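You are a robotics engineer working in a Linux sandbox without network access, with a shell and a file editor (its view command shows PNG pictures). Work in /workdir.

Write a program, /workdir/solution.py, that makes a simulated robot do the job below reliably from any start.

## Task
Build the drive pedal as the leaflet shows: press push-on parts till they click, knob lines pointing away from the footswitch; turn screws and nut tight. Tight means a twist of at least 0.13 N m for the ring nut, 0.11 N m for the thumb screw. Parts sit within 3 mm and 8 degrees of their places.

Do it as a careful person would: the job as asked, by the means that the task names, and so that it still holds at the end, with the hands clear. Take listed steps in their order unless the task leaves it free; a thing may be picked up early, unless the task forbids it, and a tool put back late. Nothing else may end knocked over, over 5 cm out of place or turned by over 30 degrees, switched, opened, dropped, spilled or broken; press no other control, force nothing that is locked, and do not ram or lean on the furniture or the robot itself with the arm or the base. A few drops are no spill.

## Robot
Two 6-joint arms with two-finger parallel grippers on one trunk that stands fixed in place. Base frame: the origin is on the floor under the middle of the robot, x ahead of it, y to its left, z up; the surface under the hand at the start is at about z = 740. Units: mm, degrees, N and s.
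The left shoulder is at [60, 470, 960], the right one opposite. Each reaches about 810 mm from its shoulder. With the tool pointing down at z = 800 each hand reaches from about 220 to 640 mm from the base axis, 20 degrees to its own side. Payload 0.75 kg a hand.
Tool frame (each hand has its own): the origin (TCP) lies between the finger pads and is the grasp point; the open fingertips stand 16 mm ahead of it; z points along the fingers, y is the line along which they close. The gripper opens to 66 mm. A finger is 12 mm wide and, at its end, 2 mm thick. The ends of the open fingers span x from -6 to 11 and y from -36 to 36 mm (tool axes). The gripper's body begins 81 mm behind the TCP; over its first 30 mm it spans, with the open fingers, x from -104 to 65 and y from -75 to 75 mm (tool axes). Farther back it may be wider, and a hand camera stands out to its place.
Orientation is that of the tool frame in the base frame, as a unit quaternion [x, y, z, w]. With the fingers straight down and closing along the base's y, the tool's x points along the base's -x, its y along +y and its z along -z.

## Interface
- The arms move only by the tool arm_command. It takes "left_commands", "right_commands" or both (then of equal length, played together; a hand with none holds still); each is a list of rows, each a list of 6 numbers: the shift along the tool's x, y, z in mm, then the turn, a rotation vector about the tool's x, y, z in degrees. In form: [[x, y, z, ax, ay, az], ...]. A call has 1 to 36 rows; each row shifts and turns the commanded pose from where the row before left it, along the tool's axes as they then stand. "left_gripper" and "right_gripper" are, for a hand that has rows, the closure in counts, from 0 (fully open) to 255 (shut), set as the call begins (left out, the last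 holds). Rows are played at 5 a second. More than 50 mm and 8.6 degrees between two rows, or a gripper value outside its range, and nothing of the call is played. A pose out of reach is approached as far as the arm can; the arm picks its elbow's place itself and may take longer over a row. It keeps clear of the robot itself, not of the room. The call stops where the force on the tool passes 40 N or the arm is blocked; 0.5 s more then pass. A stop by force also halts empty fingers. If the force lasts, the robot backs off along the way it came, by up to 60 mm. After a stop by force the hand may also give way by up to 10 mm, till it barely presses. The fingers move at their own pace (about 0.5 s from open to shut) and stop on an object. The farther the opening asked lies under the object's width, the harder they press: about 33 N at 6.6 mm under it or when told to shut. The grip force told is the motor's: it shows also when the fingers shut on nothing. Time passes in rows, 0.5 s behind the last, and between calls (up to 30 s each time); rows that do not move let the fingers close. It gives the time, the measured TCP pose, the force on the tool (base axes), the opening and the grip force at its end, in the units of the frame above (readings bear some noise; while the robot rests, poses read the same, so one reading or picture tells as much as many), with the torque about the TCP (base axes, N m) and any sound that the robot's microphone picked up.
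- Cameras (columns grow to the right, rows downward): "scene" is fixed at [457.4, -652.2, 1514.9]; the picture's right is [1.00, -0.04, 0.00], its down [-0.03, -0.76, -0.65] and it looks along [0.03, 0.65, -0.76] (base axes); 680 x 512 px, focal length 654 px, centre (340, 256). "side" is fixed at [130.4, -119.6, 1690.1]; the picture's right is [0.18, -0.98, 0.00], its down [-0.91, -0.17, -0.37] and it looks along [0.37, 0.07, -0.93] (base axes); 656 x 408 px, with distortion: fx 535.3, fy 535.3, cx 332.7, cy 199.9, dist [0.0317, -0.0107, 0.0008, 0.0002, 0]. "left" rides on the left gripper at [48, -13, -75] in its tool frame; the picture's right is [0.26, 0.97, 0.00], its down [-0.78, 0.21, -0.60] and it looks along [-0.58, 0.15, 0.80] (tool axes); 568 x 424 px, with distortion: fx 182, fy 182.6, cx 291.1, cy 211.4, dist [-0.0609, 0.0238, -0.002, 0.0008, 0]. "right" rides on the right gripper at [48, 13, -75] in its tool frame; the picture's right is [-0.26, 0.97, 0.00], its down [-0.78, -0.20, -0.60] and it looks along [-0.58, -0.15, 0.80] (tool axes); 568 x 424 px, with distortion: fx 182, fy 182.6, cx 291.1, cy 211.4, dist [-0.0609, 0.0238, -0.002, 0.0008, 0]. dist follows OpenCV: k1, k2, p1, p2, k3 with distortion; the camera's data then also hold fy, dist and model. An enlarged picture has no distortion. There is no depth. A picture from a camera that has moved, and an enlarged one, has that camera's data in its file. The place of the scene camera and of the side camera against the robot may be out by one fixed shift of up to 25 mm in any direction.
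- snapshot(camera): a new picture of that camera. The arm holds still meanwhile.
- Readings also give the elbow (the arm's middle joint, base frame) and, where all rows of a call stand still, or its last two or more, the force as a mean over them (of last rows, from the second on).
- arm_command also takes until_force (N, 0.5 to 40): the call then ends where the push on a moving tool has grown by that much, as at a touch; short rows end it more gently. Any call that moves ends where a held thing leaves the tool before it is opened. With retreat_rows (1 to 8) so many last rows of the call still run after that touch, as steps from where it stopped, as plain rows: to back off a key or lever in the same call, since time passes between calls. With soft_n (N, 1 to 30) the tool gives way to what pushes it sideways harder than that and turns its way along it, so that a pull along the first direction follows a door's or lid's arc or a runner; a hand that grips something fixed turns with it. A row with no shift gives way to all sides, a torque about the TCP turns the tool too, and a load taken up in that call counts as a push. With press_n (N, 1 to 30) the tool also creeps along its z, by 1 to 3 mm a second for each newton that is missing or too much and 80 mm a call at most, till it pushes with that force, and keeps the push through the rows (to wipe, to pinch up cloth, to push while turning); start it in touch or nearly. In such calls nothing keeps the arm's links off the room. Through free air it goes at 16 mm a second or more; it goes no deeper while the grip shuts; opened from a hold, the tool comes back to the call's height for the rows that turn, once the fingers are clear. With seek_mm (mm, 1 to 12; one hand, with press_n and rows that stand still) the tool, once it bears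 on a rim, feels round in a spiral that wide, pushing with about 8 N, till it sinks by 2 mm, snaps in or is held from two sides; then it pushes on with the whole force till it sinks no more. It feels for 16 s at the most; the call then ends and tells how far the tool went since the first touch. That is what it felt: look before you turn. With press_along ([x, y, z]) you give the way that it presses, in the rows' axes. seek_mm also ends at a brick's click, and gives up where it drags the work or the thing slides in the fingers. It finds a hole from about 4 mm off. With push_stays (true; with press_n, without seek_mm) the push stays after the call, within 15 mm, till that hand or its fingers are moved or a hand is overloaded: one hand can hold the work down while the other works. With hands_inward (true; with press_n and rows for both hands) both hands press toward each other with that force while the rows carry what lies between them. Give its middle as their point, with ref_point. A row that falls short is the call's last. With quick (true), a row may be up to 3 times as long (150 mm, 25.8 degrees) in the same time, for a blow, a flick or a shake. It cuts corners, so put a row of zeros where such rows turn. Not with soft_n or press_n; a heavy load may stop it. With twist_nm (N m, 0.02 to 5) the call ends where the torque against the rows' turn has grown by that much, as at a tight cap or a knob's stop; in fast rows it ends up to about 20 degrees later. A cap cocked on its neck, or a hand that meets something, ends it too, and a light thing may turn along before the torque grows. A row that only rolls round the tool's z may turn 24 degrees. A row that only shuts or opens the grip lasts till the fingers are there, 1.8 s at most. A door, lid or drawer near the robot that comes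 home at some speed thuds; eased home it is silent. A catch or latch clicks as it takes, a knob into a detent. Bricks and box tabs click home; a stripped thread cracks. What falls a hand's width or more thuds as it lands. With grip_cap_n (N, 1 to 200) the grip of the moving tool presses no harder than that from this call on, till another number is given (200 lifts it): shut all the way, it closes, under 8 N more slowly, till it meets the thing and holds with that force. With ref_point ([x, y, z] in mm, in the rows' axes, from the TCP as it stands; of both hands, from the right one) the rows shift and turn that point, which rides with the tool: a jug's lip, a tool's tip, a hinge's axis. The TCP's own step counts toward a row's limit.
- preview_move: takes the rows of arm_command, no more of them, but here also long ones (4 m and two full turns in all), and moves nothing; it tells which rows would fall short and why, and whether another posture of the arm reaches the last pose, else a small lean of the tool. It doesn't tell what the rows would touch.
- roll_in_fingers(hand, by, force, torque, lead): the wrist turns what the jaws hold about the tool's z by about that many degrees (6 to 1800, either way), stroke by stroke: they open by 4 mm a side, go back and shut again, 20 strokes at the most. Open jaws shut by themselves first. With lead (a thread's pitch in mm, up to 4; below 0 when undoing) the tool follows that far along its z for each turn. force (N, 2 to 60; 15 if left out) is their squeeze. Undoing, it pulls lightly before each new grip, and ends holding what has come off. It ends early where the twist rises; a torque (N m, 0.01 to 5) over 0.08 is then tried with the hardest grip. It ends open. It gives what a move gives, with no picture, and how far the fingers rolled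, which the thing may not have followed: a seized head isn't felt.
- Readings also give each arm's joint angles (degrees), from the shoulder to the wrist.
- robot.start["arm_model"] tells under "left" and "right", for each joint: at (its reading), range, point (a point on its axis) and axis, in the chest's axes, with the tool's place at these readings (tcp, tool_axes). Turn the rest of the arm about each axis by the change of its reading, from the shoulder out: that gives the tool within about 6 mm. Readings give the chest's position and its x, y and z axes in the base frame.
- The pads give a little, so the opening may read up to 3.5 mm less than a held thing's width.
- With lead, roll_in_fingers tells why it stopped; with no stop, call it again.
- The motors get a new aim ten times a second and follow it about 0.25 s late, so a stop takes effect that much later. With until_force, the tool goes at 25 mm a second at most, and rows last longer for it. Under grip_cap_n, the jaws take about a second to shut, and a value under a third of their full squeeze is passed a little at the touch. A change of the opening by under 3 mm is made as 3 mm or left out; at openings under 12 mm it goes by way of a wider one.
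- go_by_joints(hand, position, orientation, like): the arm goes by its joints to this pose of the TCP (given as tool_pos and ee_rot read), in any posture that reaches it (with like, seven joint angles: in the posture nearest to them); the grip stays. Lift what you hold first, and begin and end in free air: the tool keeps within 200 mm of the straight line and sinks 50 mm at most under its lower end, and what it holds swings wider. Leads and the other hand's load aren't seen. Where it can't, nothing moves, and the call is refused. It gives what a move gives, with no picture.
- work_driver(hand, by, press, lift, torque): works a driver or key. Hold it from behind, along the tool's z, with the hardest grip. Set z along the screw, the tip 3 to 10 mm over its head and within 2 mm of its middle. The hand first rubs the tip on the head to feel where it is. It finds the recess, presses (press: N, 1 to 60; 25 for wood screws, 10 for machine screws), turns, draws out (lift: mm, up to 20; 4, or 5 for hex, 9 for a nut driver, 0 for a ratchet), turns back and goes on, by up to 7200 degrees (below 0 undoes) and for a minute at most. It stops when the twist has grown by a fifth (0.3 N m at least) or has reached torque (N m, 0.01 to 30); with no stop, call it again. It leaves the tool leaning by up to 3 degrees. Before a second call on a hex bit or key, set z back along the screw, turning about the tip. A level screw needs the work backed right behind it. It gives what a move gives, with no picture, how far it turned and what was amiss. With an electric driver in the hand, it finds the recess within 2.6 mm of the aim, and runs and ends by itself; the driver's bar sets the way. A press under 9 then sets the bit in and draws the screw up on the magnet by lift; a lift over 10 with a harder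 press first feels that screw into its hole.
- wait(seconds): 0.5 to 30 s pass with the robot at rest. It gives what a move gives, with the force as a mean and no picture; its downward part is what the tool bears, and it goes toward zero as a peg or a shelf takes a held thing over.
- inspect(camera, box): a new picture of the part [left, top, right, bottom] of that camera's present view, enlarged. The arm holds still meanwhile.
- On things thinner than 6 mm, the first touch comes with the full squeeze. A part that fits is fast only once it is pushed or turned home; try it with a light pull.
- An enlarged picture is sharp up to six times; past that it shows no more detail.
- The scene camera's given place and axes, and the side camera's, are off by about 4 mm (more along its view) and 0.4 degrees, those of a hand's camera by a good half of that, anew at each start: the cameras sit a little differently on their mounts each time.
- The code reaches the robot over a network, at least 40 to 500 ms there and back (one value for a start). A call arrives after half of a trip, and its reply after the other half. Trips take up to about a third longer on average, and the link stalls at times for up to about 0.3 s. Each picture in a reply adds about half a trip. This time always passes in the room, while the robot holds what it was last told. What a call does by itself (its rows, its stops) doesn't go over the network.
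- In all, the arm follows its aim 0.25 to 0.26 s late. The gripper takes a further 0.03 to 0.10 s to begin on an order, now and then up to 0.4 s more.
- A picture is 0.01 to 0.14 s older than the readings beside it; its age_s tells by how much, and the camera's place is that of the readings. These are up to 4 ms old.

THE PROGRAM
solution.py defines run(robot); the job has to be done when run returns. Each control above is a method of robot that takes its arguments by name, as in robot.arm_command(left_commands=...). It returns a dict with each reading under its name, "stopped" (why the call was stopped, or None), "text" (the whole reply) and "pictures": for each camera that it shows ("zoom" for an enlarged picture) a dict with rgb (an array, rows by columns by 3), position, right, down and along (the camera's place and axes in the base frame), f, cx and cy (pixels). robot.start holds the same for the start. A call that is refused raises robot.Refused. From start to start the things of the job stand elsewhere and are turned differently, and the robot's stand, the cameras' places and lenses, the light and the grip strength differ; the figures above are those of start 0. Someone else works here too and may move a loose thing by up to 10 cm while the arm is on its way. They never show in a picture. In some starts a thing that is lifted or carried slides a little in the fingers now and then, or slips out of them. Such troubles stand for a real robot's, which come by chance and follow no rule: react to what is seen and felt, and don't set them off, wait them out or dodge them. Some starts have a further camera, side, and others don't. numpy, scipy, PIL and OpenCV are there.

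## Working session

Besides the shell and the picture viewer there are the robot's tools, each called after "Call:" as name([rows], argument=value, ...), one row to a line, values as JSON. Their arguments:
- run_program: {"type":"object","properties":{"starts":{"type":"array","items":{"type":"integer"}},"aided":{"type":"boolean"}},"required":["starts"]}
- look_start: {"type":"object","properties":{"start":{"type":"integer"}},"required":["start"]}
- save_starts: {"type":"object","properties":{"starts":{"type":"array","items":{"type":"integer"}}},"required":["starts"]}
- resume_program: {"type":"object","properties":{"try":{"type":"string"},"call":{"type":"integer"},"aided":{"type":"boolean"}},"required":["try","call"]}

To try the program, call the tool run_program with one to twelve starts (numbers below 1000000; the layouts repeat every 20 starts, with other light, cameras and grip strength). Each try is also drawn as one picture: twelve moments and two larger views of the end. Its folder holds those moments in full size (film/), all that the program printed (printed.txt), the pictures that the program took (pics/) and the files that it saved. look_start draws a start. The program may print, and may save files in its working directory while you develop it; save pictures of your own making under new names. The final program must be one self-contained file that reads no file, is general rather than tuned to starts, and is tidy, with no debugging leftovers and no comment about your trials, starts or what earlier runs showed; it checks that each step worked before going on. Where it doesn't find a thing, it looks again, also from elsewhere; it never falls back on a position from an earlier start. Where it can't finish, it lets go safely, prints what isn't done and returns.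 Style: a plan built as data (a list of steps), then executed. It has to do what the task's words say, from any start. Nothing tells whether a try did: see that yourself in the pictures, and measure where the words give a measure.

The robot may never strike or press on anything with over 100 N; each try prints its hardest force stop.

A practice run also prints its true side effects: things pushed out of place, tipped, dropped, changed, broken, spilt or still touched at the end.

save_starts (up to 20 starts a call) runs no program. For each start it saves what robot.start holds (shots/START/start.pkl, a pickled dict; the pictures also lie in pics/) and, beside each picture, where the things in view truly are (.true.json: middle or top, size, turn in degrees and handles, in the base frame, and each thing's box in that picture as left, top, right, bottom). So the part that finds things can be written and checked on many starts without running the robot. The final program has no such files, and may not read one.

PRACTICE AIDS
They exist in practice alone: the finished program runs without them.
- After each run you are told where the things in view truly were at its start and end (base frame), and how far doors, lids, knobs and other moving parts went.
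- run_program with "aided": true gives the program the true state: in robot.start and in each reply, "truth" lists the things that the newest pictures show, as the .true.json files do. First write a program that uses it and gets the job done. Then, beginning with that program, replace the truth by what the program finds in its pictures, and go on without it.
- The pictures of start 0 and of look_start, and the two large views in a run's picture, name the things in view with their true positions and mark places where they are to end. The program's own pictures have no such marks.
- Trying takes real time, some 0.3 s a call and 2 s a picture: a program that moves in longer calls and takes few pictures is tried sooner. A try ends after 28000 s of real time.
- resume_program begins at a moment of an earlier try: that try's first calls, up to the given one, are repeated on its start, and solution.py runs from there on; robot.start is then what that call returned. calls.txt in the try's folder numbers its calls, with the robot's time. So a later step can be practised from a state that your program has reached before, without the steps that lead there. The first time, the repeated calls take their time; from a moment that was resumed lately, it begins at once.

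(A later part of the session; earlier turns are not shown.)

```bash
cd /workdir; cat dev/grasp.py
```

```text
from search import *  # DEV
import devlog  # DEV


# ---------------------------------------------------------------- choosing grips

HOVER = 22.0
PROBES = [radius * along(angle) for radius, angles in ((0, (0, 0)), (0.6, (0, 120, 240)), (1.1, (60, 180, 300)), (1.8, range(30, 360, 60)))
          for angle in angles]
Grip = collections.namedtuple('Grip', 'pose width cost')
Move = collections.namedtuple('Move', 'cost arm grip start end first_play last_play')
NO_MOVE = Move(np.inf, *[None] * 6)


def grips(centre, closing, width, pitches, depths, asides=(0,), cost=0.0):
    """Grips that close along an axis of the part, as the hand's pose in the part's frame."""
    base = {'x': rz(90), 'y': np.eye(3), 'z': rx(90)}[closing]
    return [Grip(frame(centre + (base @ ry(180 - pitch)) @ (aside, 0, depth), base @ ry(180 - pitch) @ rz(flip)), width,
                 cost + 0.25 * (max(depths) - depth) + 0.15 * abs(aside))
            for pitch in pitches for flip in (0, 180) for depth in depths for aside in asides]


def round_grips(height, width, low, high, depths=(0, 1, 2, 3.3)):
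    """Grips across a round part, and along it, which serve to move it out of a tight place."""
    return (grips(height * EZ, 'y', width, range(0, 181, 10), depths, (0, -2, 2))
            + grips((low + high) / 2 * EZ, 'z', high - low, (0,), (0.3, 1.5, 3), (0, -2.5, 2.5, -4.5, 4.5), 1.5))


def all_round(options, step, centre=(0, 0, 0)):
    """These grips from all sides of an upright axis."""
    return [grip._replace(pose=frame(centre, rz(way)) @ grip.pose) for way in range(0, 360, step) for grip in options]


AROUND = range(-180, 180, 10)
GRIPS = {
    'battery': (grips((0, 1, 11), 'x', 26, range(-60, 61, 10), (1, 2.5, 4))
                + grips((0, 0, 8.5), 'y', 48, AROUND, (0, 3), cost=2) + grips((0, 0, 8.5), 'x', 26, AROUND, (0,), cost=2)),
    'board': (grips((-8, 0, 1), 'y', 50, range(-50, 51, 10), (2, 4), (0, -12, 12))
              + all_round(grips(16 * EZ, 'y', 18, range(0, 51, 10), (5,), cost=2), 30, (-49, 0, 0))),
    'shell': grips((0, 0, 22), 'y', 58, range(-50, 51, 10), (6, 10)),
    'transistor': round_grips(6, 9, -4.6, 11.9),
    'lamp': round_grips(8, 8, -4.6, 23),
    'yellow capacitor': round_grips(7, 10, -4.6, 15),
    'blue capacitor': round_grips(7, 10, -4.6, 15),
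    'screw': round_grips(7, 16, -8, 12),
    'washer': grips(1.5 * EZ, 'y', 22, range(0, 51, 10), (0.5, 1.5, 2.5)),
    'nut': round_grips(4.5, 19, 0, 8),
    'cap': round_grips(5, 22, 0, 11),
    'knob': round_grips(10, 18, 0, 17, (0, 2, 4, 6))}
RUNNING_GRIPS = {'screw': grips(9.5 * EZ, 'y', 16, (10, 15, 20, 25, 30), (1.5,), (3,)),
                 'nut': grips(4.5 * EZ, 'y', 19, (0, 10), (1.5,))}
TIGHTENING_GRIPS = {'screw': grips(9.5 * EZ, 'y', 16, (15, 20, 25), (1.5,)) + grips(9.5 * EZ, 'y', 16, (15, 20, 25), (1.5,), (2,), 3),
                    'nut': RUNNING_GRIPS['nut']}
KEYED_GRIPS = {'knob': all_round(grips(10 * EZ, 'y', 18, (0, 10, 20), (0, 3)), 15)}


def twins(kind, pose):
    """The poses that are the same as this one for a round part; the first has its y level."""
    if not kind.round:
        return pose[None]
    level = heading(pose[2, :2]) if abs(pose[2, 2]) < 0.98 else 0
    return np.array([pose @ frame(rotation=rz(level + spin)) for spin in range(0, 360, 15)])


def strain(arm, hands):
    """How awkward these hand poses are for the arm; infinite if they, or the hover over them, are out of reach."""
    q, over = arm.postures(hands), arm.postures(hands + np.outer(np.r_[HOVER * EZ, 0], (0, 0, 0, 1)))
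    lean, margin = np.arccos(-hands[..., 2, 2].clip(-1, 1)) / DEG, np.minimum(leeway(q), leeway(over) + 2)
    cost = (lean / 35) ** 2 + 8 * hands[..., 2, 1] ** 2 + np.maximum(14 - margin, 0) / 5 + np.maximum(55 - q[..., 2], 0) / 12
    return np.where((margin > 1) & (lean < 63) & (np.abs(q - over).max(-1) < 25), cost, np.inf)


def tightness(arm, part, pose, grip):
    """The cost of the lack of room for the fingers and of a free view, and the play to leave the fingers on each side."""
    def room(play, rise):
        return hand_clearance(arm, shifted(pose @ grip.pose, rise * EZ), min(grip.width + 2 * play, FULL_OPENING), [part], False, 2.0)

    closed = room(0, 0)
    for play in (3.5, 2.5, 1.7) if closed > -0.5 else ():
        least = min(closed, *[room(play, rise) for rise in (0, 4, 10, 20)])
        if least > min(closed - 0.01, 1.0) or play < 2 and least > -0.95:
            hidden = hidden_share(arm, shifted(pose @ grip.pose, 4 * EZ), apply(pose, grip.pose[:3, 3]) + 6 * EZ, 5, [part])
            brushing = max(0.3 - closed, -0.2 - least, 0)
            return 1.5 * max(1.2 - least, 0) + 25 * brushing + 0.5 * (3.5 - play) + 3 * hidden, play
    return np.inf, 0


class Station:
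    """What it costs an arm to have each grip on a part at one of some poses. The fingers' room is checked as needed."""

    def __init__(self, arm, part, poses, extras=0.0, options=None):
        self.arm, self.part, self.choices = arm, part, {}
        self.options = options or GRIPS[part.name]
        self.poses = np.vstack([[pose] if options else twins(part.kind, pose) for pose in poses])
        hands = self.poses[None] @ np.array([grip.pose for grip in self.options])[:, None]
        widths = np.array([grip.width for grip in self.options])[:, None]
        tips = hands[..., 2, 3] - 5 * np.abs(hands[..., 2, 0]) - (widths / 2 + 1.3) * np.abs(hands[..., 2, 1])
        floors = np.where(self.poses[:, 2, 3] + (self.poses[:, 2, :3] @ skin_of(part.shape, 6).T).min(1) > MAT_TOP - 2, MAT_TOP, TABLE)
        usable = (hands[..., 2, 2] < -0.45) & (np.abs(hands[..., 2, 1]) < 0.6) & (tips > floors - 0.3)
        self.costs = np.full(usable.shape, np.inf)
        self.costs[usable] = strain(arm, hands[usable])
        self.costs += np.repeat(np.broadcast_to(extras, len(poses)), len(self.poses) // len(poses))
        self.hoped, self.sure = self.costs.min(1), np.full(len(self.options), np.inf)

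    def check(self, g):
        """Counts in the room for the cheapest use of this grip that has not been checked yet."""
        k = self.costs[g].argmin()
        extra, play = tightness(self.arm, self.part, self.poses[k], self.options[g])
        if self.costs[g, k] + extra < self.sure[g]:
            self.sure[g], self.choices[g] = self.costs[g, k] + extra, (self.poses[k], play)
        self.costs[g, k] = np.inf
        self.hoped[g] = min(self.costs[g].min(), self.sure[g])


def plan_move(start, end, limit=np.inf):
    """About the cheapest grip with which the part can be taken at one station and left at the other."""
    own = np.array([grip.cost for grip in start.options])
    for count in range(9000):
        hoped, sure = own + start.hoped + end.hoped, own + start.sure + end.sure
        g = hoped.argmin()
        if not hoped[g] < min(limit, sure.min() - 0.05 - count / 400):
            break
        (start if start.sure[g] - start.hoped[g] > end.sure[g] - end.hoped[g] else end).check(g)
    g = sure.argmin()
    if not sure[g] < limit:
        return NO_MOVE
    (first, first_play), (last, last_play) = start.choices[g], end.choices[g]
    return Move(sure[g], start.arm, start.options[g], first, last, first_play, last_play)


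def cheapest(moves):
    return min([NO_MOVE, *moves], key=lambda move: move.cost)


def resting_at(part, point):
    """The poses in which a part may be left at that place, with their costs: lying, standing, or else as it is held."""
    kind = part.kind
    lying = resting((90,), 30) if kind.round and kind.name != 'washer' else []
    standing = [] if kind.wires else [np.eye(3)] if kind.round else headings(30)
    rests = [(rest, kind.skin, 0) for rest in standing + lying]
    for arm in part.world.arms:
        if arm.held is part:
            skin = apply(inverse(part.local), hand_skin(arm, arm.gap)) - kind.shape.middle
            rests += [(rz(way) @ aligning(arm.pose[:3, 2], -EZ) @ part.pose[:3, :3], skin, 6) for way in range(0, 360, 30)]
    return [(frame(point - (rest[2] @ skin.T).min() * EZ - rest @ kind.shape.middle, rest), cost) for rest, skin, cost in rests]


def rests_freely(part, pose):
    """Whether the part would touch nothing there, and be borne by the table or by the mat alone."""
    world, skin = part.world, apply(pose, skin_of(part.shape, 3))
    beyond = np.abs(apply(inverse(world.mat.pose), skin)[:, :2]) - world.mat.shape.high[:2]
    borne = skin[:, 2].min() < MAT_TOP - 2 or beyond.max() < 0
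    return borne and clearance(world, skin + 3.5 * EZ, [part], 3) > 2.8


def free_rests(part, points, count):
    """Poses for a part to be left in, with their costs, at the roomiest of the points, which have costs of their own."""
    world, rests, chosen = part.world, [], []
    others = [body for body in (world.mat, world.plate, *world.parts) if body.known and body is not part]
    skin = np.vstack([apply(body.pose, skin_of(body.shape, 6)) for body in others])
    costs = []
    for point, cost in points:
        gaps = np.linalg.norm((skin - point)[:, :2], axis=1) - 0.3 * (skin[:, 2] - point[2] - 12).clip(0)
        room = gaps[skin[:, 2] > point[2] + 2].min() - part.shape.reach
        costs.append(cost + max(30 - room, 0) / 6 if room > 3 - 0.7 * part.shape.reach else np.inf)
    for k in np.argsort(costs)[:min(np.isfinite(costs).sum(), 60)]:
        if len(chosen) < count and all(norm(points[k][0] - other) > 45 for other in chosen):
            free = [(pose, costs[k] + cost) for pose, cost in resting_at(part, points[k][0]) if rests_freely(part, pose)]
            rests, chosen = rests + free, chosen + [points[k][0]] * bool(free)
    return rests


def mat_points(world, reach):
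    """Places on the mat for a part of that size, in the mat's frame."""
    edge = world.mat.shape.high[:2] - max(0.5 * reach, 15)
    return grid(np.linspace(-edge[0], edge[0], 17), np.linspace(-edge[1], edge[1], 41), [0])


def stopovers(part, count):
    """Poses in which a part can be left and taken anew: so many places each behind the mat, on it, and between the arms."""
    world = part.world
    behind = [(point, norm(point - (560, -280, TABLE)) / 150) for point in grid(range(540, 630, 20), range(-410, 160, 20), [TABLE])]
    on = [(point, abs(point[1]) / 100 + max(point[0] - 330, 0) / 100) for point in apply(world.mat.pose, mat_points(world, part.shape.reach))]
    middle = [(point, abs(point[1]) / 100 + point[0] / 230) for point in grid(range(230, 600, 15), range(-120, 121, 20), [TABLE])]
    return [rest for points in (behind, on, middle) for rest in free_rests(part, points, count)]


def free_holes(part):
    """Poses in which a lying part with a shank or with legs can be stood in its rack."""
    poses = [part.world.mat.pose @ frame(hole) for hole in part.kind.seats if part.kind.wires and part.pose[2, 2] < 0.9]
    others = [other for other in part.world.parts if other.known and other is not part]
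    return [pose for pose in poses if all(norm(other.middle - pose[:3, 3]) > 20 for other in others)][:2]


def route(part, seat, content):
    """The next move that takes a part towards its seat, and whether it gets there."""
    arms, options, holes = part.world.arms, KEYED_GRIPS.get(part.name), free_holes(part)

    def onward(pose, ends, limit=np.inf):
        return cheapest(plan_move(Station(end.arm, part, [pose], 0, options), end, limit) for end in ends)

    direct = onward(part.pose, [Station(arm, part, [seat], 0, options) for arm in arms])
    say('direct', part.name, direct.cost)  # DEV
    if direct.cost < content:
        return direct, True
    starts = [Station(arm, part, [part.pose]) for arm in arms]
    goals = [Station(arm, part, [seat, *holes], [0] + [5] * len(holes), options) for arm in arms]
    starts, first = [start for start in starts if plan_move(start, start) is not NO_MOVE], NO_MOVE
    for count in (1, 4) if starts else ():
        poses, extras = [], []
        for pose, cost in stopovers(part, count) + [(hole, 1) for hole in holes]:
            hopeless = 20 + angle_between(pose[:3, 2], EZ) / 20 + norm(pose[:3, 3] - seat[:3, 3]) / 100
            hopeless += 20 * (np.abs(apply(pose, part.kind.ends) - apply(part.pose, part.kind.ends)).max() < 20)
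            limit = min([*extras, 12]) + 3 * count - cost
            poses.append(pose), extras.append(cost + min(onward(pose, goals, limit).cost, hopeless))
        first = cheapest([first, *[plan_move(start, Station(start.arm, part, poses, extras)) for start in starts if poses]])
        say('by stopover', count, first.cost)  # DEV
        if min(first.cost, direct.cost) < 20:
            break
    return (direct, True) if direct.cost < first.cost + 1 else (first, False)


# ---------------------------------------------------------------- taking and leaving

def look_at(arm, part):
    return arm.look(part.middle, part.shape.reach + 12)


def carried(part, before):
    """The motion that has taken the part from that pose to its present one, without a round part's spin."""
    if not part.kind.round:
        return part.pose @ inverse(before)
    turning = aligning(before[:3, 2], part.pose[:3, 2])
    return frame(part.middle - turning @ apply(before, part.shape.middle), turning)


def reach_for(arm, goal, opening, part):
    """Lowers the open hand to a grip on a part; where things stand close, it passes them a little to one side."""
    def room(shift):
        return min(hand_clearance(arm, shifted(goal, shift + rise * EZ), opening, [part], False, 3.0) for rise in (2, 6, 10, 15))

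    side = unit(np.cross(goal[:3, 1], EZ))
    shift = max((0 * side, 2.5 * side, -2.5 * side), key=lambda shift: room(shift) - 0.3 * norm(shift))
    arm.go(shifted(goal, shift + min(arm.pose[2, 3] - goal[2, 3], HOVER) * EZ), 7, within=1.3)
    if shift.any():
        arm.go(shifted(goal, shift + EZ), 5)
    arm.go(goal, 5, within=0.9)
    say('at grip', difference(arm.pose, goal), shift)  # DEV
    if norm(arm.pose[:3, 3] - goal[:3, 3]) > 3:
        let_go(arm, opening)
        raise Trouble('the fingers met something')


def take(part, move):
    """Picks a part up, and sees how it sits in the fingers."""
    arm, grip, before = move.arm, move.grip, part.pose
    opening = grip.width + 2 * move.first_play
    say('take', part.name, arm.side, 'cost', move.cost, 'z', grip.pose[:3, 2], (move.start @ grip.pose)[:3, 2], grip.pose[:3, 3], part.middle)  # DEV
    make_room(arm)
    travel(arm, shifted(move.start @ grip.pose, HOVER * EZ), opening)
    part.loosen([0.3, 0.6])
    if observe(arm.world, look_at(arm, part), part) is False or angle_between(before[:3, 2], part.pose[:3, 2]) > 15:
        raise Trouble(f'the {part.name} is not where it was')
    start = carried(part, before) @ move.start
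    reach_for(arm, start @ grip.pose, opening, part)
    local = inverse(arm.pose) @ start
    gap = arm.grip(0)
    say('gap', gap, grip.width)  # DEV
    if not grip.width - 4 < gap < grip.width + 2:
        let_go(arm, opening)
        part.known = False
        raise Trouble(f'the fingers did not get the {part.name}')
    square = aligning(local[:3, :3] @ grip.pose[:3, 1], EY)
    inner = apply(local, grip.pose[:3, 3])
    part.attach(arm.hand, frame(inner * (1, 0, 1), square) @ shifted(local, -inner), [0.7, 0.15, 0.5, 0.7, 3, 0.7])
    arm.held, arm.move, part.seat = part, move._replace(start=start), None
    arm.go(shifted(arm.pose, HOVER * EZ), 7)
    check_hold(arm)


def slipped_pose(arm, view, share):
    """The pose to which the held part has slid or swung between the fingers, if one explains the view much better."""
    part, pivot, axes = arm.held, arm.pose[:3, 3], block_diag(arm.pose[:3, :3], arm.pose[:3, :3])
    cover, veils = axes @ np.diag(np.square([2.5, 0.5, 2.5, 2, 10, 2])) @ axes.T, arm.world.veils(view, part)

    def shown(pose):
        return len(view.outline(part.shape, pose, veils)[0])

    best = 1.5 * max(share - 0.25, 0) * shown(part.pose), None
    for swing, slide in itertools.product((0,) if part.big else range(-60, 61, 15), (0, 5)):
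        pose = shifted(arm.pose @ frame(rotation=ry(swing)) @ part.local, -slide * EZ)
        if shown(pose) >= 20:
            step, _, (matched,) = fit_outlines(view, [(part.shape, pose, pivot, veils)], cover)
            pose = nudged(pose, step, pivot)
            if matched > max(0.52, share + 0.22):
                best = max(best, ((matched - 0.25) * shown(pose), pose), key=lambda slip: slip[0])
    return best[1]


def check_hold(arm):
    """Measures the held part again, unless something hides it."""
    part, world, view = arm.held, arm.world, look_at(arm, arm.held)
    before = part.local  # DEV
    part.loosen([0.2, 0.05, 0.2, 0.2, 0.7, 0.2])
    share = register(world, view, part).get(part, 1)
    pose = slipped_pose(arm, view, share) if share < 0.55 else None
    if pose is not None:
        part.put(arm.hand, pose, [1, 0.3, 1, 1, 4, 1])
        say('slip search', share)  # DEV
        share = register(world, view, part).get(part, 1)
    if share < 0.33 or arm.gap < arm.move.grip.width - 4:
        raise Trouble(f'the {part.name} has slipped')
    read_line(view, part)
    say('in hand', difference(part.local, before))  # DEV


def holding_at(arm, pose, rise=0.0):
    """The hand's pose that has the held part so far over that pose."""
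    return shifted(pose, rise * EZ) @ inverse(arm.held.local)


def choose_end(arm, poses, extras=0.0):
    """Plans the rest of the move anew, for the way in which the part sits in the fingers now."""
    station = Station(arm, arm.held, poses, extras, [arm.move.grip._replace(pose=inverse(arm.held.local))])
    move = plan_move(station, station)
    say('new end', move.cost)  # DEV
    if move is NO_MOVE:
        raise Trouble(f'the {arm.held.name} sits badly in the fingers')
    arm.move = move


def has_slipped(arm, slide, swing):
    """Whether the held part is off the planned grip by more than so many mm or degrees."""
    slip = difference(arm.held.local, inverse(arm.move.grip.pose))
    return norm(slip[:3]) > slide or norm(slip[3:]) > swing


def carry(arm, rise, keyed=False):
    """Takes the held part to at least so far over the end of its move; gives the move, which a slip may have changed."""
    for arrived in (False, True, True, True):
        if has_slipped(arm, 3.5, 10):
            choose_end(arm, [arm.move.end] if keyed else twins(arm.held.kind, arm.move.end))
        elif arrived:
            return arm.move
        hovers = [holding_at(arm, arm.move.end, rise + more) for more in (0, 6, 12)]
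        travel(arm, max(hovers, key=lambda hover: hand_clearance(arm, hover, arm.gap, limit=4) + min(leeway(arm.postures(hover)), 0)))
        check_hold(arm)
    raise Trouble(f'the {arm.held.name} keeps slipping')


def let_go(arm, opening):
    """Opens the fingers and lifts the hand."""
    part, arm.held = arm.held, None
    if part:
        part.lay(part.pose, (1.5, 4))
    arm.grip(opening)
    arm.go(shifted(arm.pose, HOVER * EZ), 6)


def plumb(arm, goal):
    """The hand's pose straight under it, at the height of the goal."""
    return shifted(arm.pose, (goal - arm.pose)[2, 3] * EZ)


def line_up(arm, base, place, rise):
    """Brings the held part to rest so far over its place on the base, as seen from close by."""
    foot, goal = apply(arm.held.local, (0, 0, min(arm.held.shape.low[2], 0))), holding_at(arm, base.pose @ place, rise)
    if (arm.pose - goal)[2, 3] > 8:
        arm.settle(shifted(goal, (arm.pose - goal)[2, 3] * EZ), 1.3, tries=2)
    for within in (0.45, 0.55, 0.7):
        arm.go(holding_at(arm, base.pose @ place, rise), 5, within=within, pivot=foot)
        check_hold(arm)
        if has_slipped(arm, 9, 16):
            raise Trouble(f'the {arm.held.name} has slipped')
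        say('lined up', difference(arm.held.pose, shifted(base.pose @ place, rise * EZ)))  # DEV
        if norm((apply(arm.pose, foot) - apply(holding_at(arm, base.pose @ place, rise), foot)) * (1, 1, 0.4)) < within + 0.1:
            return


def shaken(arm):
    """Allows for what a push may have shifted."""
    arm.hand.loosen([0.3, 0.08])
    arm.world.mat.loosen([0.8, 0.8, 0, 0, 0, 0.2])
    arm.world.plate.loosen([0.4, 0.4, 0, 0, 0, 0.2])


def enter(arm, base, place, entry):
    """Gets the held part past a rim at that height over its place, trying places around if it lands on the rim."""
    drift = np.zeros(3)
    for probe in PROBES:
        line_up(arm, base, shifted(place, probe - 0.5 * drift @ base.pose[:3, :3]), entry + 1.5)
        goal = plumb(arm, holding_at(arm, base.pose @ place))
        for force, step in ((0, 3), (2, 1.5)):
            height = arm.press(goal, force, step)
            say('enter', entry, height, difference(arm.pose, goal), devlog.force(arm))  # DEV
        drift = (arm.pose - goal)[:3, 3] * (1, 1, 0)
        if height < entry - (2.3 if arm.held.name == 'knob' else 1.4) and norm(drift) < 3.5 or arm.world.clicked:
            return
        drift = drift.clip(-2, 2)
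        arm.relax()
        arm.go(shifted(arm.pose, 2 * EZ), 3)
        shaken(arm)
    raise Trouble(f'the {arm.held.name} does not go in')


def sink(arm, goal, force=3):
    """Lowers the hand till it is at the goal or gets no further; gives the height that is left."""
    height = arm.pose[2, 3] - goal[2, 3]
    while True:
        last, height = height, arm.press(goal, force, 4)
        say('sink', force, height, difference(arm.pose, goal), devlog.force(arm))  # DEV
        if height < 0.5 or last - height < 1:
            return height


def set_down(arm):
    """Leaves the held part at the end of its move: on a flat place, or standing in a hole of its rack."""
    move, part, mat = carry(arm, HOVER), arm.held, arm.world.mat
    place = inverse(mat.pose) @ move.end
    if part.kind.wires and place[2, 2] > 0.9:
        place[:3, 3] = min(part.kind.seats, key=lambda hole: norm(hole - place[:3, 3]))
        enter(arm, mat, place, -part.shape.low[2])
        sink(arm, plumb(arm, holding_at(arm, mat.pose @ place)))
        arm.relax()
    else:
        arm.go(holding_at(arm, move.end, -0.3), 6)
    say('set down', difference(arm.held.pose, move.end))  # DEV
    let_go(arm, move.grip.width + 2 * move.last_play)


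def pin_down(part):
    """Makes sure of where a loose part is, and searches for it if it has gone; gives the part."""
    world = part.world
    for _ in range(3):
        if part.known and locate(world, part):
            return part
        search(world, part.kind)
        part = parts_of(world, part.name)[-1]
    raise Trouble(f'the {part.name} cannot be made out')


def park(part, goal):
    """Puts a part on the mat, if possible upright, where it will be easy to take later. False if no grip serves."""
    world, moves = part.world, []
    places = mat_points(world, part.shape.reach)
    later = (np.linalg.norm(apply(goal, places) - SHOULDERS['right'], axis=1) - 560).clip(0) / 30
    for arm in world.arms:
        points = apply(world.mat.pose, places)
        now = (np.linalg.norm((points - arm.shoulder)[:, :2], axis=1) - 540).clip(0) / 25
        rests = free_rests(part, list(zip(points, now + later)), 2)
        extras = [cost + angle_between(pose[:3, 2], EZ) / 20 + abs(heading(pose[:3, 0])) / 90 * (not part.kind.round) for pose, cost in rests]
        if rests:
            moves.append(plan_move(Station(arm, part, [part.pose]), Station(arm, part, [pose for pose, _ in rests], extras)))
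    move = cheapest(moves)
    if move is not NO_MOVE:
        take(part, move)
        set_down(move.arm)
    return move is not NO_MOVE


def put_aside(arm):
    """Leaves the held part at a free place, in whatever way it sits in the fingers."""
    choose_end(arm, *zip(*[(twin, cost) for pose, cost in stopovers(arm.held, 3) for twin in twins(arm.held.kind, pose)]))
    travel(arm, holding_at(arm, arm.move.end, HOVER))
    arm.go(holding_at(arm, arm.move.end, 1), 5)
    let_go(arm, arm.move.grip.width + 2 * arm.move.last_play)


def dislodge(part):
    """Puts a part aside by any grip, even one so askew that the fingers turn it as they shut. False if there is none."""
    skews = np.array([0, 15, -15, 30, -30] if part.kind.round and abs(part.pose[2, 2]) < 0.5 else [0])
    poses = [frame(part.middle - rz(skew) @ part.middle, rz(skew)) @ part.pose for skew in skews]
    stations = [Station(arm, part, poses, np.abs(skews) / 10) for arm in part.world.arms]
    move = cheapest(map(plan_move, stations, stations))
    if move is not NO_MOVE:
        take(part, move._replace(first_play=move.first_play + angle_between(move.start[:3, 2], part.pose[:3, 2]) / 12))
        put_aside(move.arm)
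    return move is not NO_MOVE


def free_up(part):
    """Moves away the nearest loose part that may keep the fingers from this one. False if there is none."""
    gaps = {other: other.shape.clearance(apply(inverse(other.pose) @ part.pose, skin_of(part.shape, 3)), 20)
            for other in part.world.parts if other.known and not other.seat and other is not part}
    return any(gaps[other] < 18 and park(pin_down(other), part.world.mat.pose) for other in sorted(gaps, key=gaps.get))


def fetch(part, seat):
    """Takes a part in a grip that suits its seat, setting it down on the way if it needs another; gives the arm."""
    for content in (7, 7, 10, 14, 30):
        part = pin_down(part)
        move, final = route(part, seat, content)
        if move is not NO_MOVE:
            take(part, move)
            if final:
                return move.arm
            set_down(move.arm)
        elif not (dislodge(part) or free_up(part)):
            raise Trouble(f'the {part.name} cannot be gripped where it lies')
    raise Trouble(f'the {part.name} cannot be turned the right way')
```

```bash
cd /workdir; cat dev/build.py
```

```text
from mat import *  # DEV


# ---------------------------------------------------------------- fitting the parts

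Seat = collections.namedtuple('Seat', 'name base place entries fixing')
EXP = {}  # DEV
PITCH, TIGHT = 1.0, {'screw': 0.11, 'nut': 0.13}


def base_of(world, seat):
    return world.plate if seat.base == 'plate' else parts_of(world, seat.base)[0]


def seat_pose(world, seat):
    return base_of(world, seat).pose @ frame(seat.place)


def misfit(part, seat):
    """By how much a part is beside its seat and over it, and by how many degrees it is turned from it."""
    local = inverse(seat_pose(part.world, seat)) @ part.pose
    spins = part.kind.round and part.name not in KEYED_GRIPS
    return norm(local[:2, 3]), local[2, 3], angle_between(local[:3, 2], EZ) if spins else norm(turn_vector(local[:3, :3]))


def sits(part, seat):
    """Whether a part lies in its seat, or has at least entered it, if it is one to be pushed or turned home."""
    beside, over, turned = misfit(part, seat)
    say('sits', part.name, beside, over, turned, part.fast)  # DEV
    if seat.fixing is None:
        return beside < 1.8 and abs(over) < 2 and turned < max(4, 190 / part.shape.reach)
    return beside < 4 and -3.5 < over < seat.entries[-1] - 0.8 and turned < (25 if part.fast else 6 if part.name in KEYED_GRIPS else 15)


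def occupant(world, seat):
    """The part that is in a seat, if any."""
    for part in parts_of(world, seat.name):
        if not part.seat and norm(misfit(part, seat)[:2]) < 15 and sits(part, seat):
            part.seat, part.fast = seat, seat.fixing is None
        if part.seat == seat:
            return part
    return None


def push_home(arm, goal):
    """Pushes ever harder, till a click has been heard."""
    with contextlib.suppress(Trouble):
        for force in range(4, 38, 3):
            if arm.world.clicked or arm.force > 36 or arm.pose[2, 3] - goal[2, 3] < -2.5:
                return
            arm.press(shifted(goal, -EZ), force, 2)
            say('push', force, difference(arm.pose, goal), devlog.force(arm))  # DEV


def insert(world, seat):
    """Fetches a part, and leaves it in its seat."""
    loose = [part for part in world.parts if part.name == seat.name and not part.seat]
    arm = fetch(max(loose, key=lambda part: 3 * part.known + part.pose[2, 2]), seat_pose(world, seat))
    part, base, move = arm.held, base_of(world, seat), carry(arm, seat.entries[0] + 13, seat.name in KEYED_GRIPS)
    place = frame(seat.place, rz(heading((inverse(base.pose) @ move.end)[:3, 0])))
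    if part.name in KEYED_GRIPS and not part.lined:
        raise Trouble(f'the line of the {part.name} does not show')
    world.clicked = False
    for entry in seat.entries:
        enter(arm, base, place, entry)
    goal = plumb(arm, holding_at(arm, base.pose @ place))
    try:
        sink(arm, goal)
        if seat.fixing == 'click':
            push_home(arm, goal)
    finally:
        arm.relax()
        arm.held = None
        clicked = seat.fixing == 'click' and world.clicked
        part.put(base, base.pose @ place if clicked else shifted(part.pose, max(-misfit(part, seat)[1], 0) * EZ), [1, 2])
        part.seat, part.fast = seat, seat.fixing is None or clicked
        say('down', misfit(part, seat))  # DEV
        let_go(arm, move.grip.width + 2 * move.last_play)
        shaken(arm)
    return arm


def press_top(part):
    """Presses on a part with shut fingers till it clicks."""
    world, top = part.world, part.shape.high[2]
    options = all_round(grips(top * EZ, 'y', 0, (0, 10, 20), (0,)), 30)
    stations = [Station(arm, part, [part.pose], options=options) for arm in world.arms]
    move = cheapest(map(plan_move, stations, stations))
    if move is NO_MOVE:
        raise Trouble(f'the {part.name} cannot be pressed')
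    arm = move.arm
    make_room(arm)
    travel(arm, shifted(part.pose @ move.grip.pose, HOVER * EZ), 0)
    observe(world, look_at(arm, part), part)
    world.clicked = False
    arm.go(shifted(part.pose @ move.grip.pose, 2 * EZ), 7, within=0.9)
    push_home(arm, plumb(arm, shifted(part.pose @ move.grip.pose, -misfit(part, part.seat)[1] * EZ)))
    firmly = arm.force > 30
    arm.relax()
    arm.go(shifted(arm.pose, HOVER * EZ), 6)
    shaken(arm)
    part.loosen([0.1, 0.1, 2, 0.5, 0.5, 0])
    part.fast = world.clicked or firmly and observe(world, look_at(arm, part), part) and misfit(part, part.seat)[1] < 1.3
    return arm


def plan_strokes(part, options, longest):
    """The arm, the grip, and the seat's spins in steps of 3 degrees, for a stroke of so many steps or as many as there is room for."""
    seat, spins, best = seat_pose(part.world, part.seat), np.arange(0, 360, 3), (-np.inf, None)
    for arm in part.world.arms:
        station = Station(arm, part, [seat @ frame(rotation=rz(-spin)) for spin in spins], options=options)
        for grip, costs in zip(options, station.costs):
            hands = station.poses @ grip.pose
            free = [np.isfinite(cost) and hand_clearance(arm, hand, grip.width + 4, [part], False, 2) > 0.8 for hand, cost in zip(hands, costs)]
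            for first in range(len(spins)):
                run = list(itertools.takewhile(free.__getitem__, np.arange(first, first + longest + 1) % len(spins)))
                if len(run) > 6 and np.abs(np.diff(arm.postures(hands[run]), axis=0)).max() < 12:
                    plan = len(run) - grip.cost - costs[run].max(), arm, grip, -spins[first] - 3.0 * np.arange(len(run))
                    best = max(best, plan, key=lambda plan: plan[0])
    if best[1] is None:
        raise Trouble(f'there is no room to turn the {part.name}')
    return best[1:]


def stroke_poses(part, grip, spins):
    seat = seat_pose(part.world, part.seat)
    axis = shifted(seat, (part.pose - seat)[:3, 3] * (1, 1, 0))
    return np.array([axis @ frame(PITCH * (spin - spins[0]) / 360 * EZ, rz(spin)) @ grip.pose for spin in spins])


@contextlib.contextmanager
def fingers_round(part, options, longest):
    """Has the open fingers round a screw or a nut, at the start of a stroke, and takes them away afterwards."""
    arm, grip, spins = plan_strokes(part, options, longest)
    say('strokes', arm.side, grip.pose[:3, 2], grip.cost, spins[0], spins[-1])  # DEV
    make_room(arm)
    travel(arm, shifted(stroke_poses(part, grip, spins)[0], HOVER * EZ), grip.width + 6)
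    observe(part.world, look_at(arm, part), part)
    reach_for(arm, stroke_poses(part, grip, spins)[0], grip.width + 6, part)
    try:
        yield arm, grip, spins
    finally:
        arm.relax()
        let_go(arm, grip.width + 6)
        shaken(arm)
        part.loosen([0.2, 0.2, 2, 1, 1, 0])


def stroke(arm, part, grip, spins, stops=1):
    """Shuts the fingers, turns them, opens them and turns them back; gives the twist at so many stops on the way forth."""
    hands, twists = stroke_poses(part, grip, spins), []
    arm.settle(hands[0], 1.0, tries=2)
    for aims in np.array_split([arm.aim] + arm.aims_along(arm.postures(hands[1:]), -2 * EZ)[0][:-2], stops):
        arm.play(list(aims), 0)
        twists.append(-arm.twist)
    say('stroke', 'twist', ' '.join(f'{100 * t:.0f}' for t in twists), 'gap', arm.gap, difference(arm.pose, hands[-1]), devlog.force(arm))  # DEV
    if abs(arm.gap - grip.width + 1) > 2:
        raise Trouble(f'the fingers have lost the {part.name}')
    arm.follow(list(arm.postures(hands[-2::-1])), grip.width + 6)
    return twists


def run_down(part):
    """Turns a screw or a nut in long strokes till it resists, or must be home by the count of its turns."""
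    with fingers_round(part, RUNNING_GRIPS[part.name], 32) as (arm, grip, spins):
        spins = np.linspace(spins[0], spins[-1], math.ceil((spins[0] - spins[-1]) / 8.2) + 1)
        advance, twists = PITCH * (spins[0] - spins[-1]) / 360, []
        for count in range(math.ceil((max(misfit(part, part.seat)[1], 0) + 1.8) / advance)):
            twists += stroke(arm, part, grip, spins)
            over = misfit(part, part.seat)[1]
            if over < 2 and count > 3 and np.mean(twists[-4:]) > max(TIGHT[part.name], np.median(twists) + 0.07):
                return
            part.loosen([0.02, 0.02, 0.7 * advance, 0.1, 0.1, 0])
            part.local = shifted(part.local, -np.clip(over, 0, advance) * EZ)
            if count % 4 == 0:
                shaken(arm)
                observe(part.world, look_at(arm, part), part)
                say('  seen', np.array(misfit(part, part.seat)), EXP['truth'](part))  # DEV


def turn_tight(part):
    """Runs a screw or a nut down, then tightens it in slow strokes, in which the highest twist is measured."""
    run_down(part)
    with fingers_round(part, TIGHTENING_GRIPS[part.name], 13) as (arm, grip, spins):
        peaks = []
        while len(peaks) < 2 or len(peaks) < 5 and min(peaks[-2:]) < TIGHT[part.name] + 0.08:
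            peaks.append(np.convolve(stroke(arm, part, grip, spins, len(spins)), np.ones(3) / 3, 'valid').max())
        say('peaks', part.name, np.array(peaks))  # DEV
        part.fast = np.mean(peaks[-2:]) > TIGHT[part.name] + 0.03
    return arm


def confirm(part, arm=None):
    """Makes sure by sight that a part is in its seat; if not, it counts as loose again."""
    world, seat, fast = part.world, part.seat, part.fast
    if arm and observe(world, look_at(arm, part), part) and sits(part, seat):
        return
    found = locate(world, part)
    part.fast = fast
    if not (found and sits(part, seat)):
        part.seat, part.fast = None, False
        raise Trouble(f'the {part.name} is not in its place')
    if not part.seat:
        part.put(base_of(world, seat), part.pose, [0.3, 1])
        part.seat = seat


def fit_part(world, seat):
    """Puts a part into its seat and makes it fast there, after any earlier part that is found to be lacking."""
    for earlier in SEATS[:SEATS.index(seat)]:
        if earlier in EXP.get('skip', ()): continue  # DEV
        if not occupant(world, earlier):
            fit_part(world, earlier)
    arm = None if occupant(world, seat) else insert(world, seat)
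    part = occupant(world, seat)
    confirm(part, arm)
    if not part.fast:
        confirm(part, {'click': press_top, 'thread': turn_tight}[seat.fixing](part))
    _, over, turned = misfit(part, seat)
    if not part.fast or over > (3.2 if seat.fixing == 'click' else 2):
        part.fast = False
        raise Trouble(f'the {part.name} is not home')
    if part.name in KEYED_GRIPS and turned > 8:
        print(f'The {part.name} at {seat.place[:2]} is on, but its line points amiss.')


SEATS = [Seat('battery', 'plate', (-63, 0, 7), (13, 4.5), None),
         Seat('board', 'plate', (15, 0, 13), (8,), None),
         *[Seat('transistor', 'board', (-1, y, 7), (4.6,), 'click') for y in (0, 18, -18)],
         Seat('lamp', 'board', (-26, 0, 7), (4.6,), 'click'),
         Seat('yellow capacitor', 'board', (-26, -18, 7), (4.6,), 'click'),
         Seat('blue capacitor', 'board', (-26, 18, 7), (4.6,), 'click'),
         Seat('shell', 'plate', (0, 0, 7), (23, 15), None),
         *[Seat('screw', 'plate', (x, 0, 9.5), (7.9,), 'thread') for x in (90, -90)],
         Seat('washer', 'board', (-49, 0, 28), (20.8, 9.5), None),
         Seat('nut', 'board', (-49, 0, 31), (17.8, 8), 'thread'),
         Seat('cap', 'board', (-49, 0, 42), (6.8,), 'click'),
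         *[Seat('knob', 'board', (x, y, 29), (11.8,), 'click') for x, y in POTS]]


# ---------------------------------------------------------------- carrying out the plan

def recover(world):
    """Frees the hands after a step went wrong, and makes sure of the mat."""
    for arm in world.arms:
        arm.trim /= 2
        arm.joints.loosen([0.1])
        shaken(arm)
        if arm.held and arm.gap < arm.move.grip.width / 2:
            arm.held.lay(shifted(arm.held.pose, (MAT_TOP + 5 - arm.held.middle[2]) * EZ))
            arm.held.known, arm.held = False, None
        elif arm.held:
            put_aside(arm)
        if arm.astray:
            arm.regain()
        retire(arm)
        arm.grip(FULL_OPENING)
    if world.mat.misses >= 2:
        measure_mat(world)
    for board in parts_of(world, 'board'):
        if board.seat and board.misses >= 2 and not any(shell.seat for shell in parts_of(world, 'shell')):
            confirm(board)


Step = collections.namedtuple('Step', 'title action details')


def fitting(seats, verb='fit'):
    return [Step(f'{verb} the {seat.name} at {seat.place[:2]} on the {seat.base}', fit_part, (seat,)) for seat in seats]


PLAN = [Step('find the parts', get_bearings, ()),
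        Step('draw the mat near', move_mat, (near_place, PULLING_GRIPS, (30,))),
        *fitting(SEATS[:8]),
        *fitting(SEATS[:2], 'check'),
        *fitting(SEATS[8:10]),
        Step('make room for the near screw', move_mat, (work_place, PUSHING_GRIPS, (20, 25))),
        *fitting(SEATS[10:]),
        Step('put the mat back', move_mat, (home_place, PUSHING_GRIPS, (8, 15, 30)))]
CLEAR_HANDS = Step('take the hands away', recover, ())


def carry_out(world, step):
    """Tries a step several times; gives what went wrong last if it cannot be done."""
    for attempt in range(6):
        try:
            if attempt:
                recover(world)
            step.action(world, *step.details)
            return None
        except (Trouble, world.arms[0].robot.Refused) as trouble:
            reason = trouble
            say('TROUBLE', trouble)  # DEV
            devlog.trouble()  # DEV
            if attempt == EXP.get('attempts', 6) - 1: break  # DEV
    return reason


def run(robot):
    world = make_world(robot)
    for done, step in enumerate(PLAN):
        trouble = carry_out(world, step)
        if trouble:
            print(f'Giving up: {trouble}. Not done: ' + '; '.join(step.title for step in PLAN[done:]))
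            if 0 < done < len(PLAN) - 1:
                carry_out(world, CLEAR_HANDS) or carry_out(world, PLAN[-1])
            break
    else:
        print('The pedal is built.')
    carry_out(world, CLEAR_HANDS)
```

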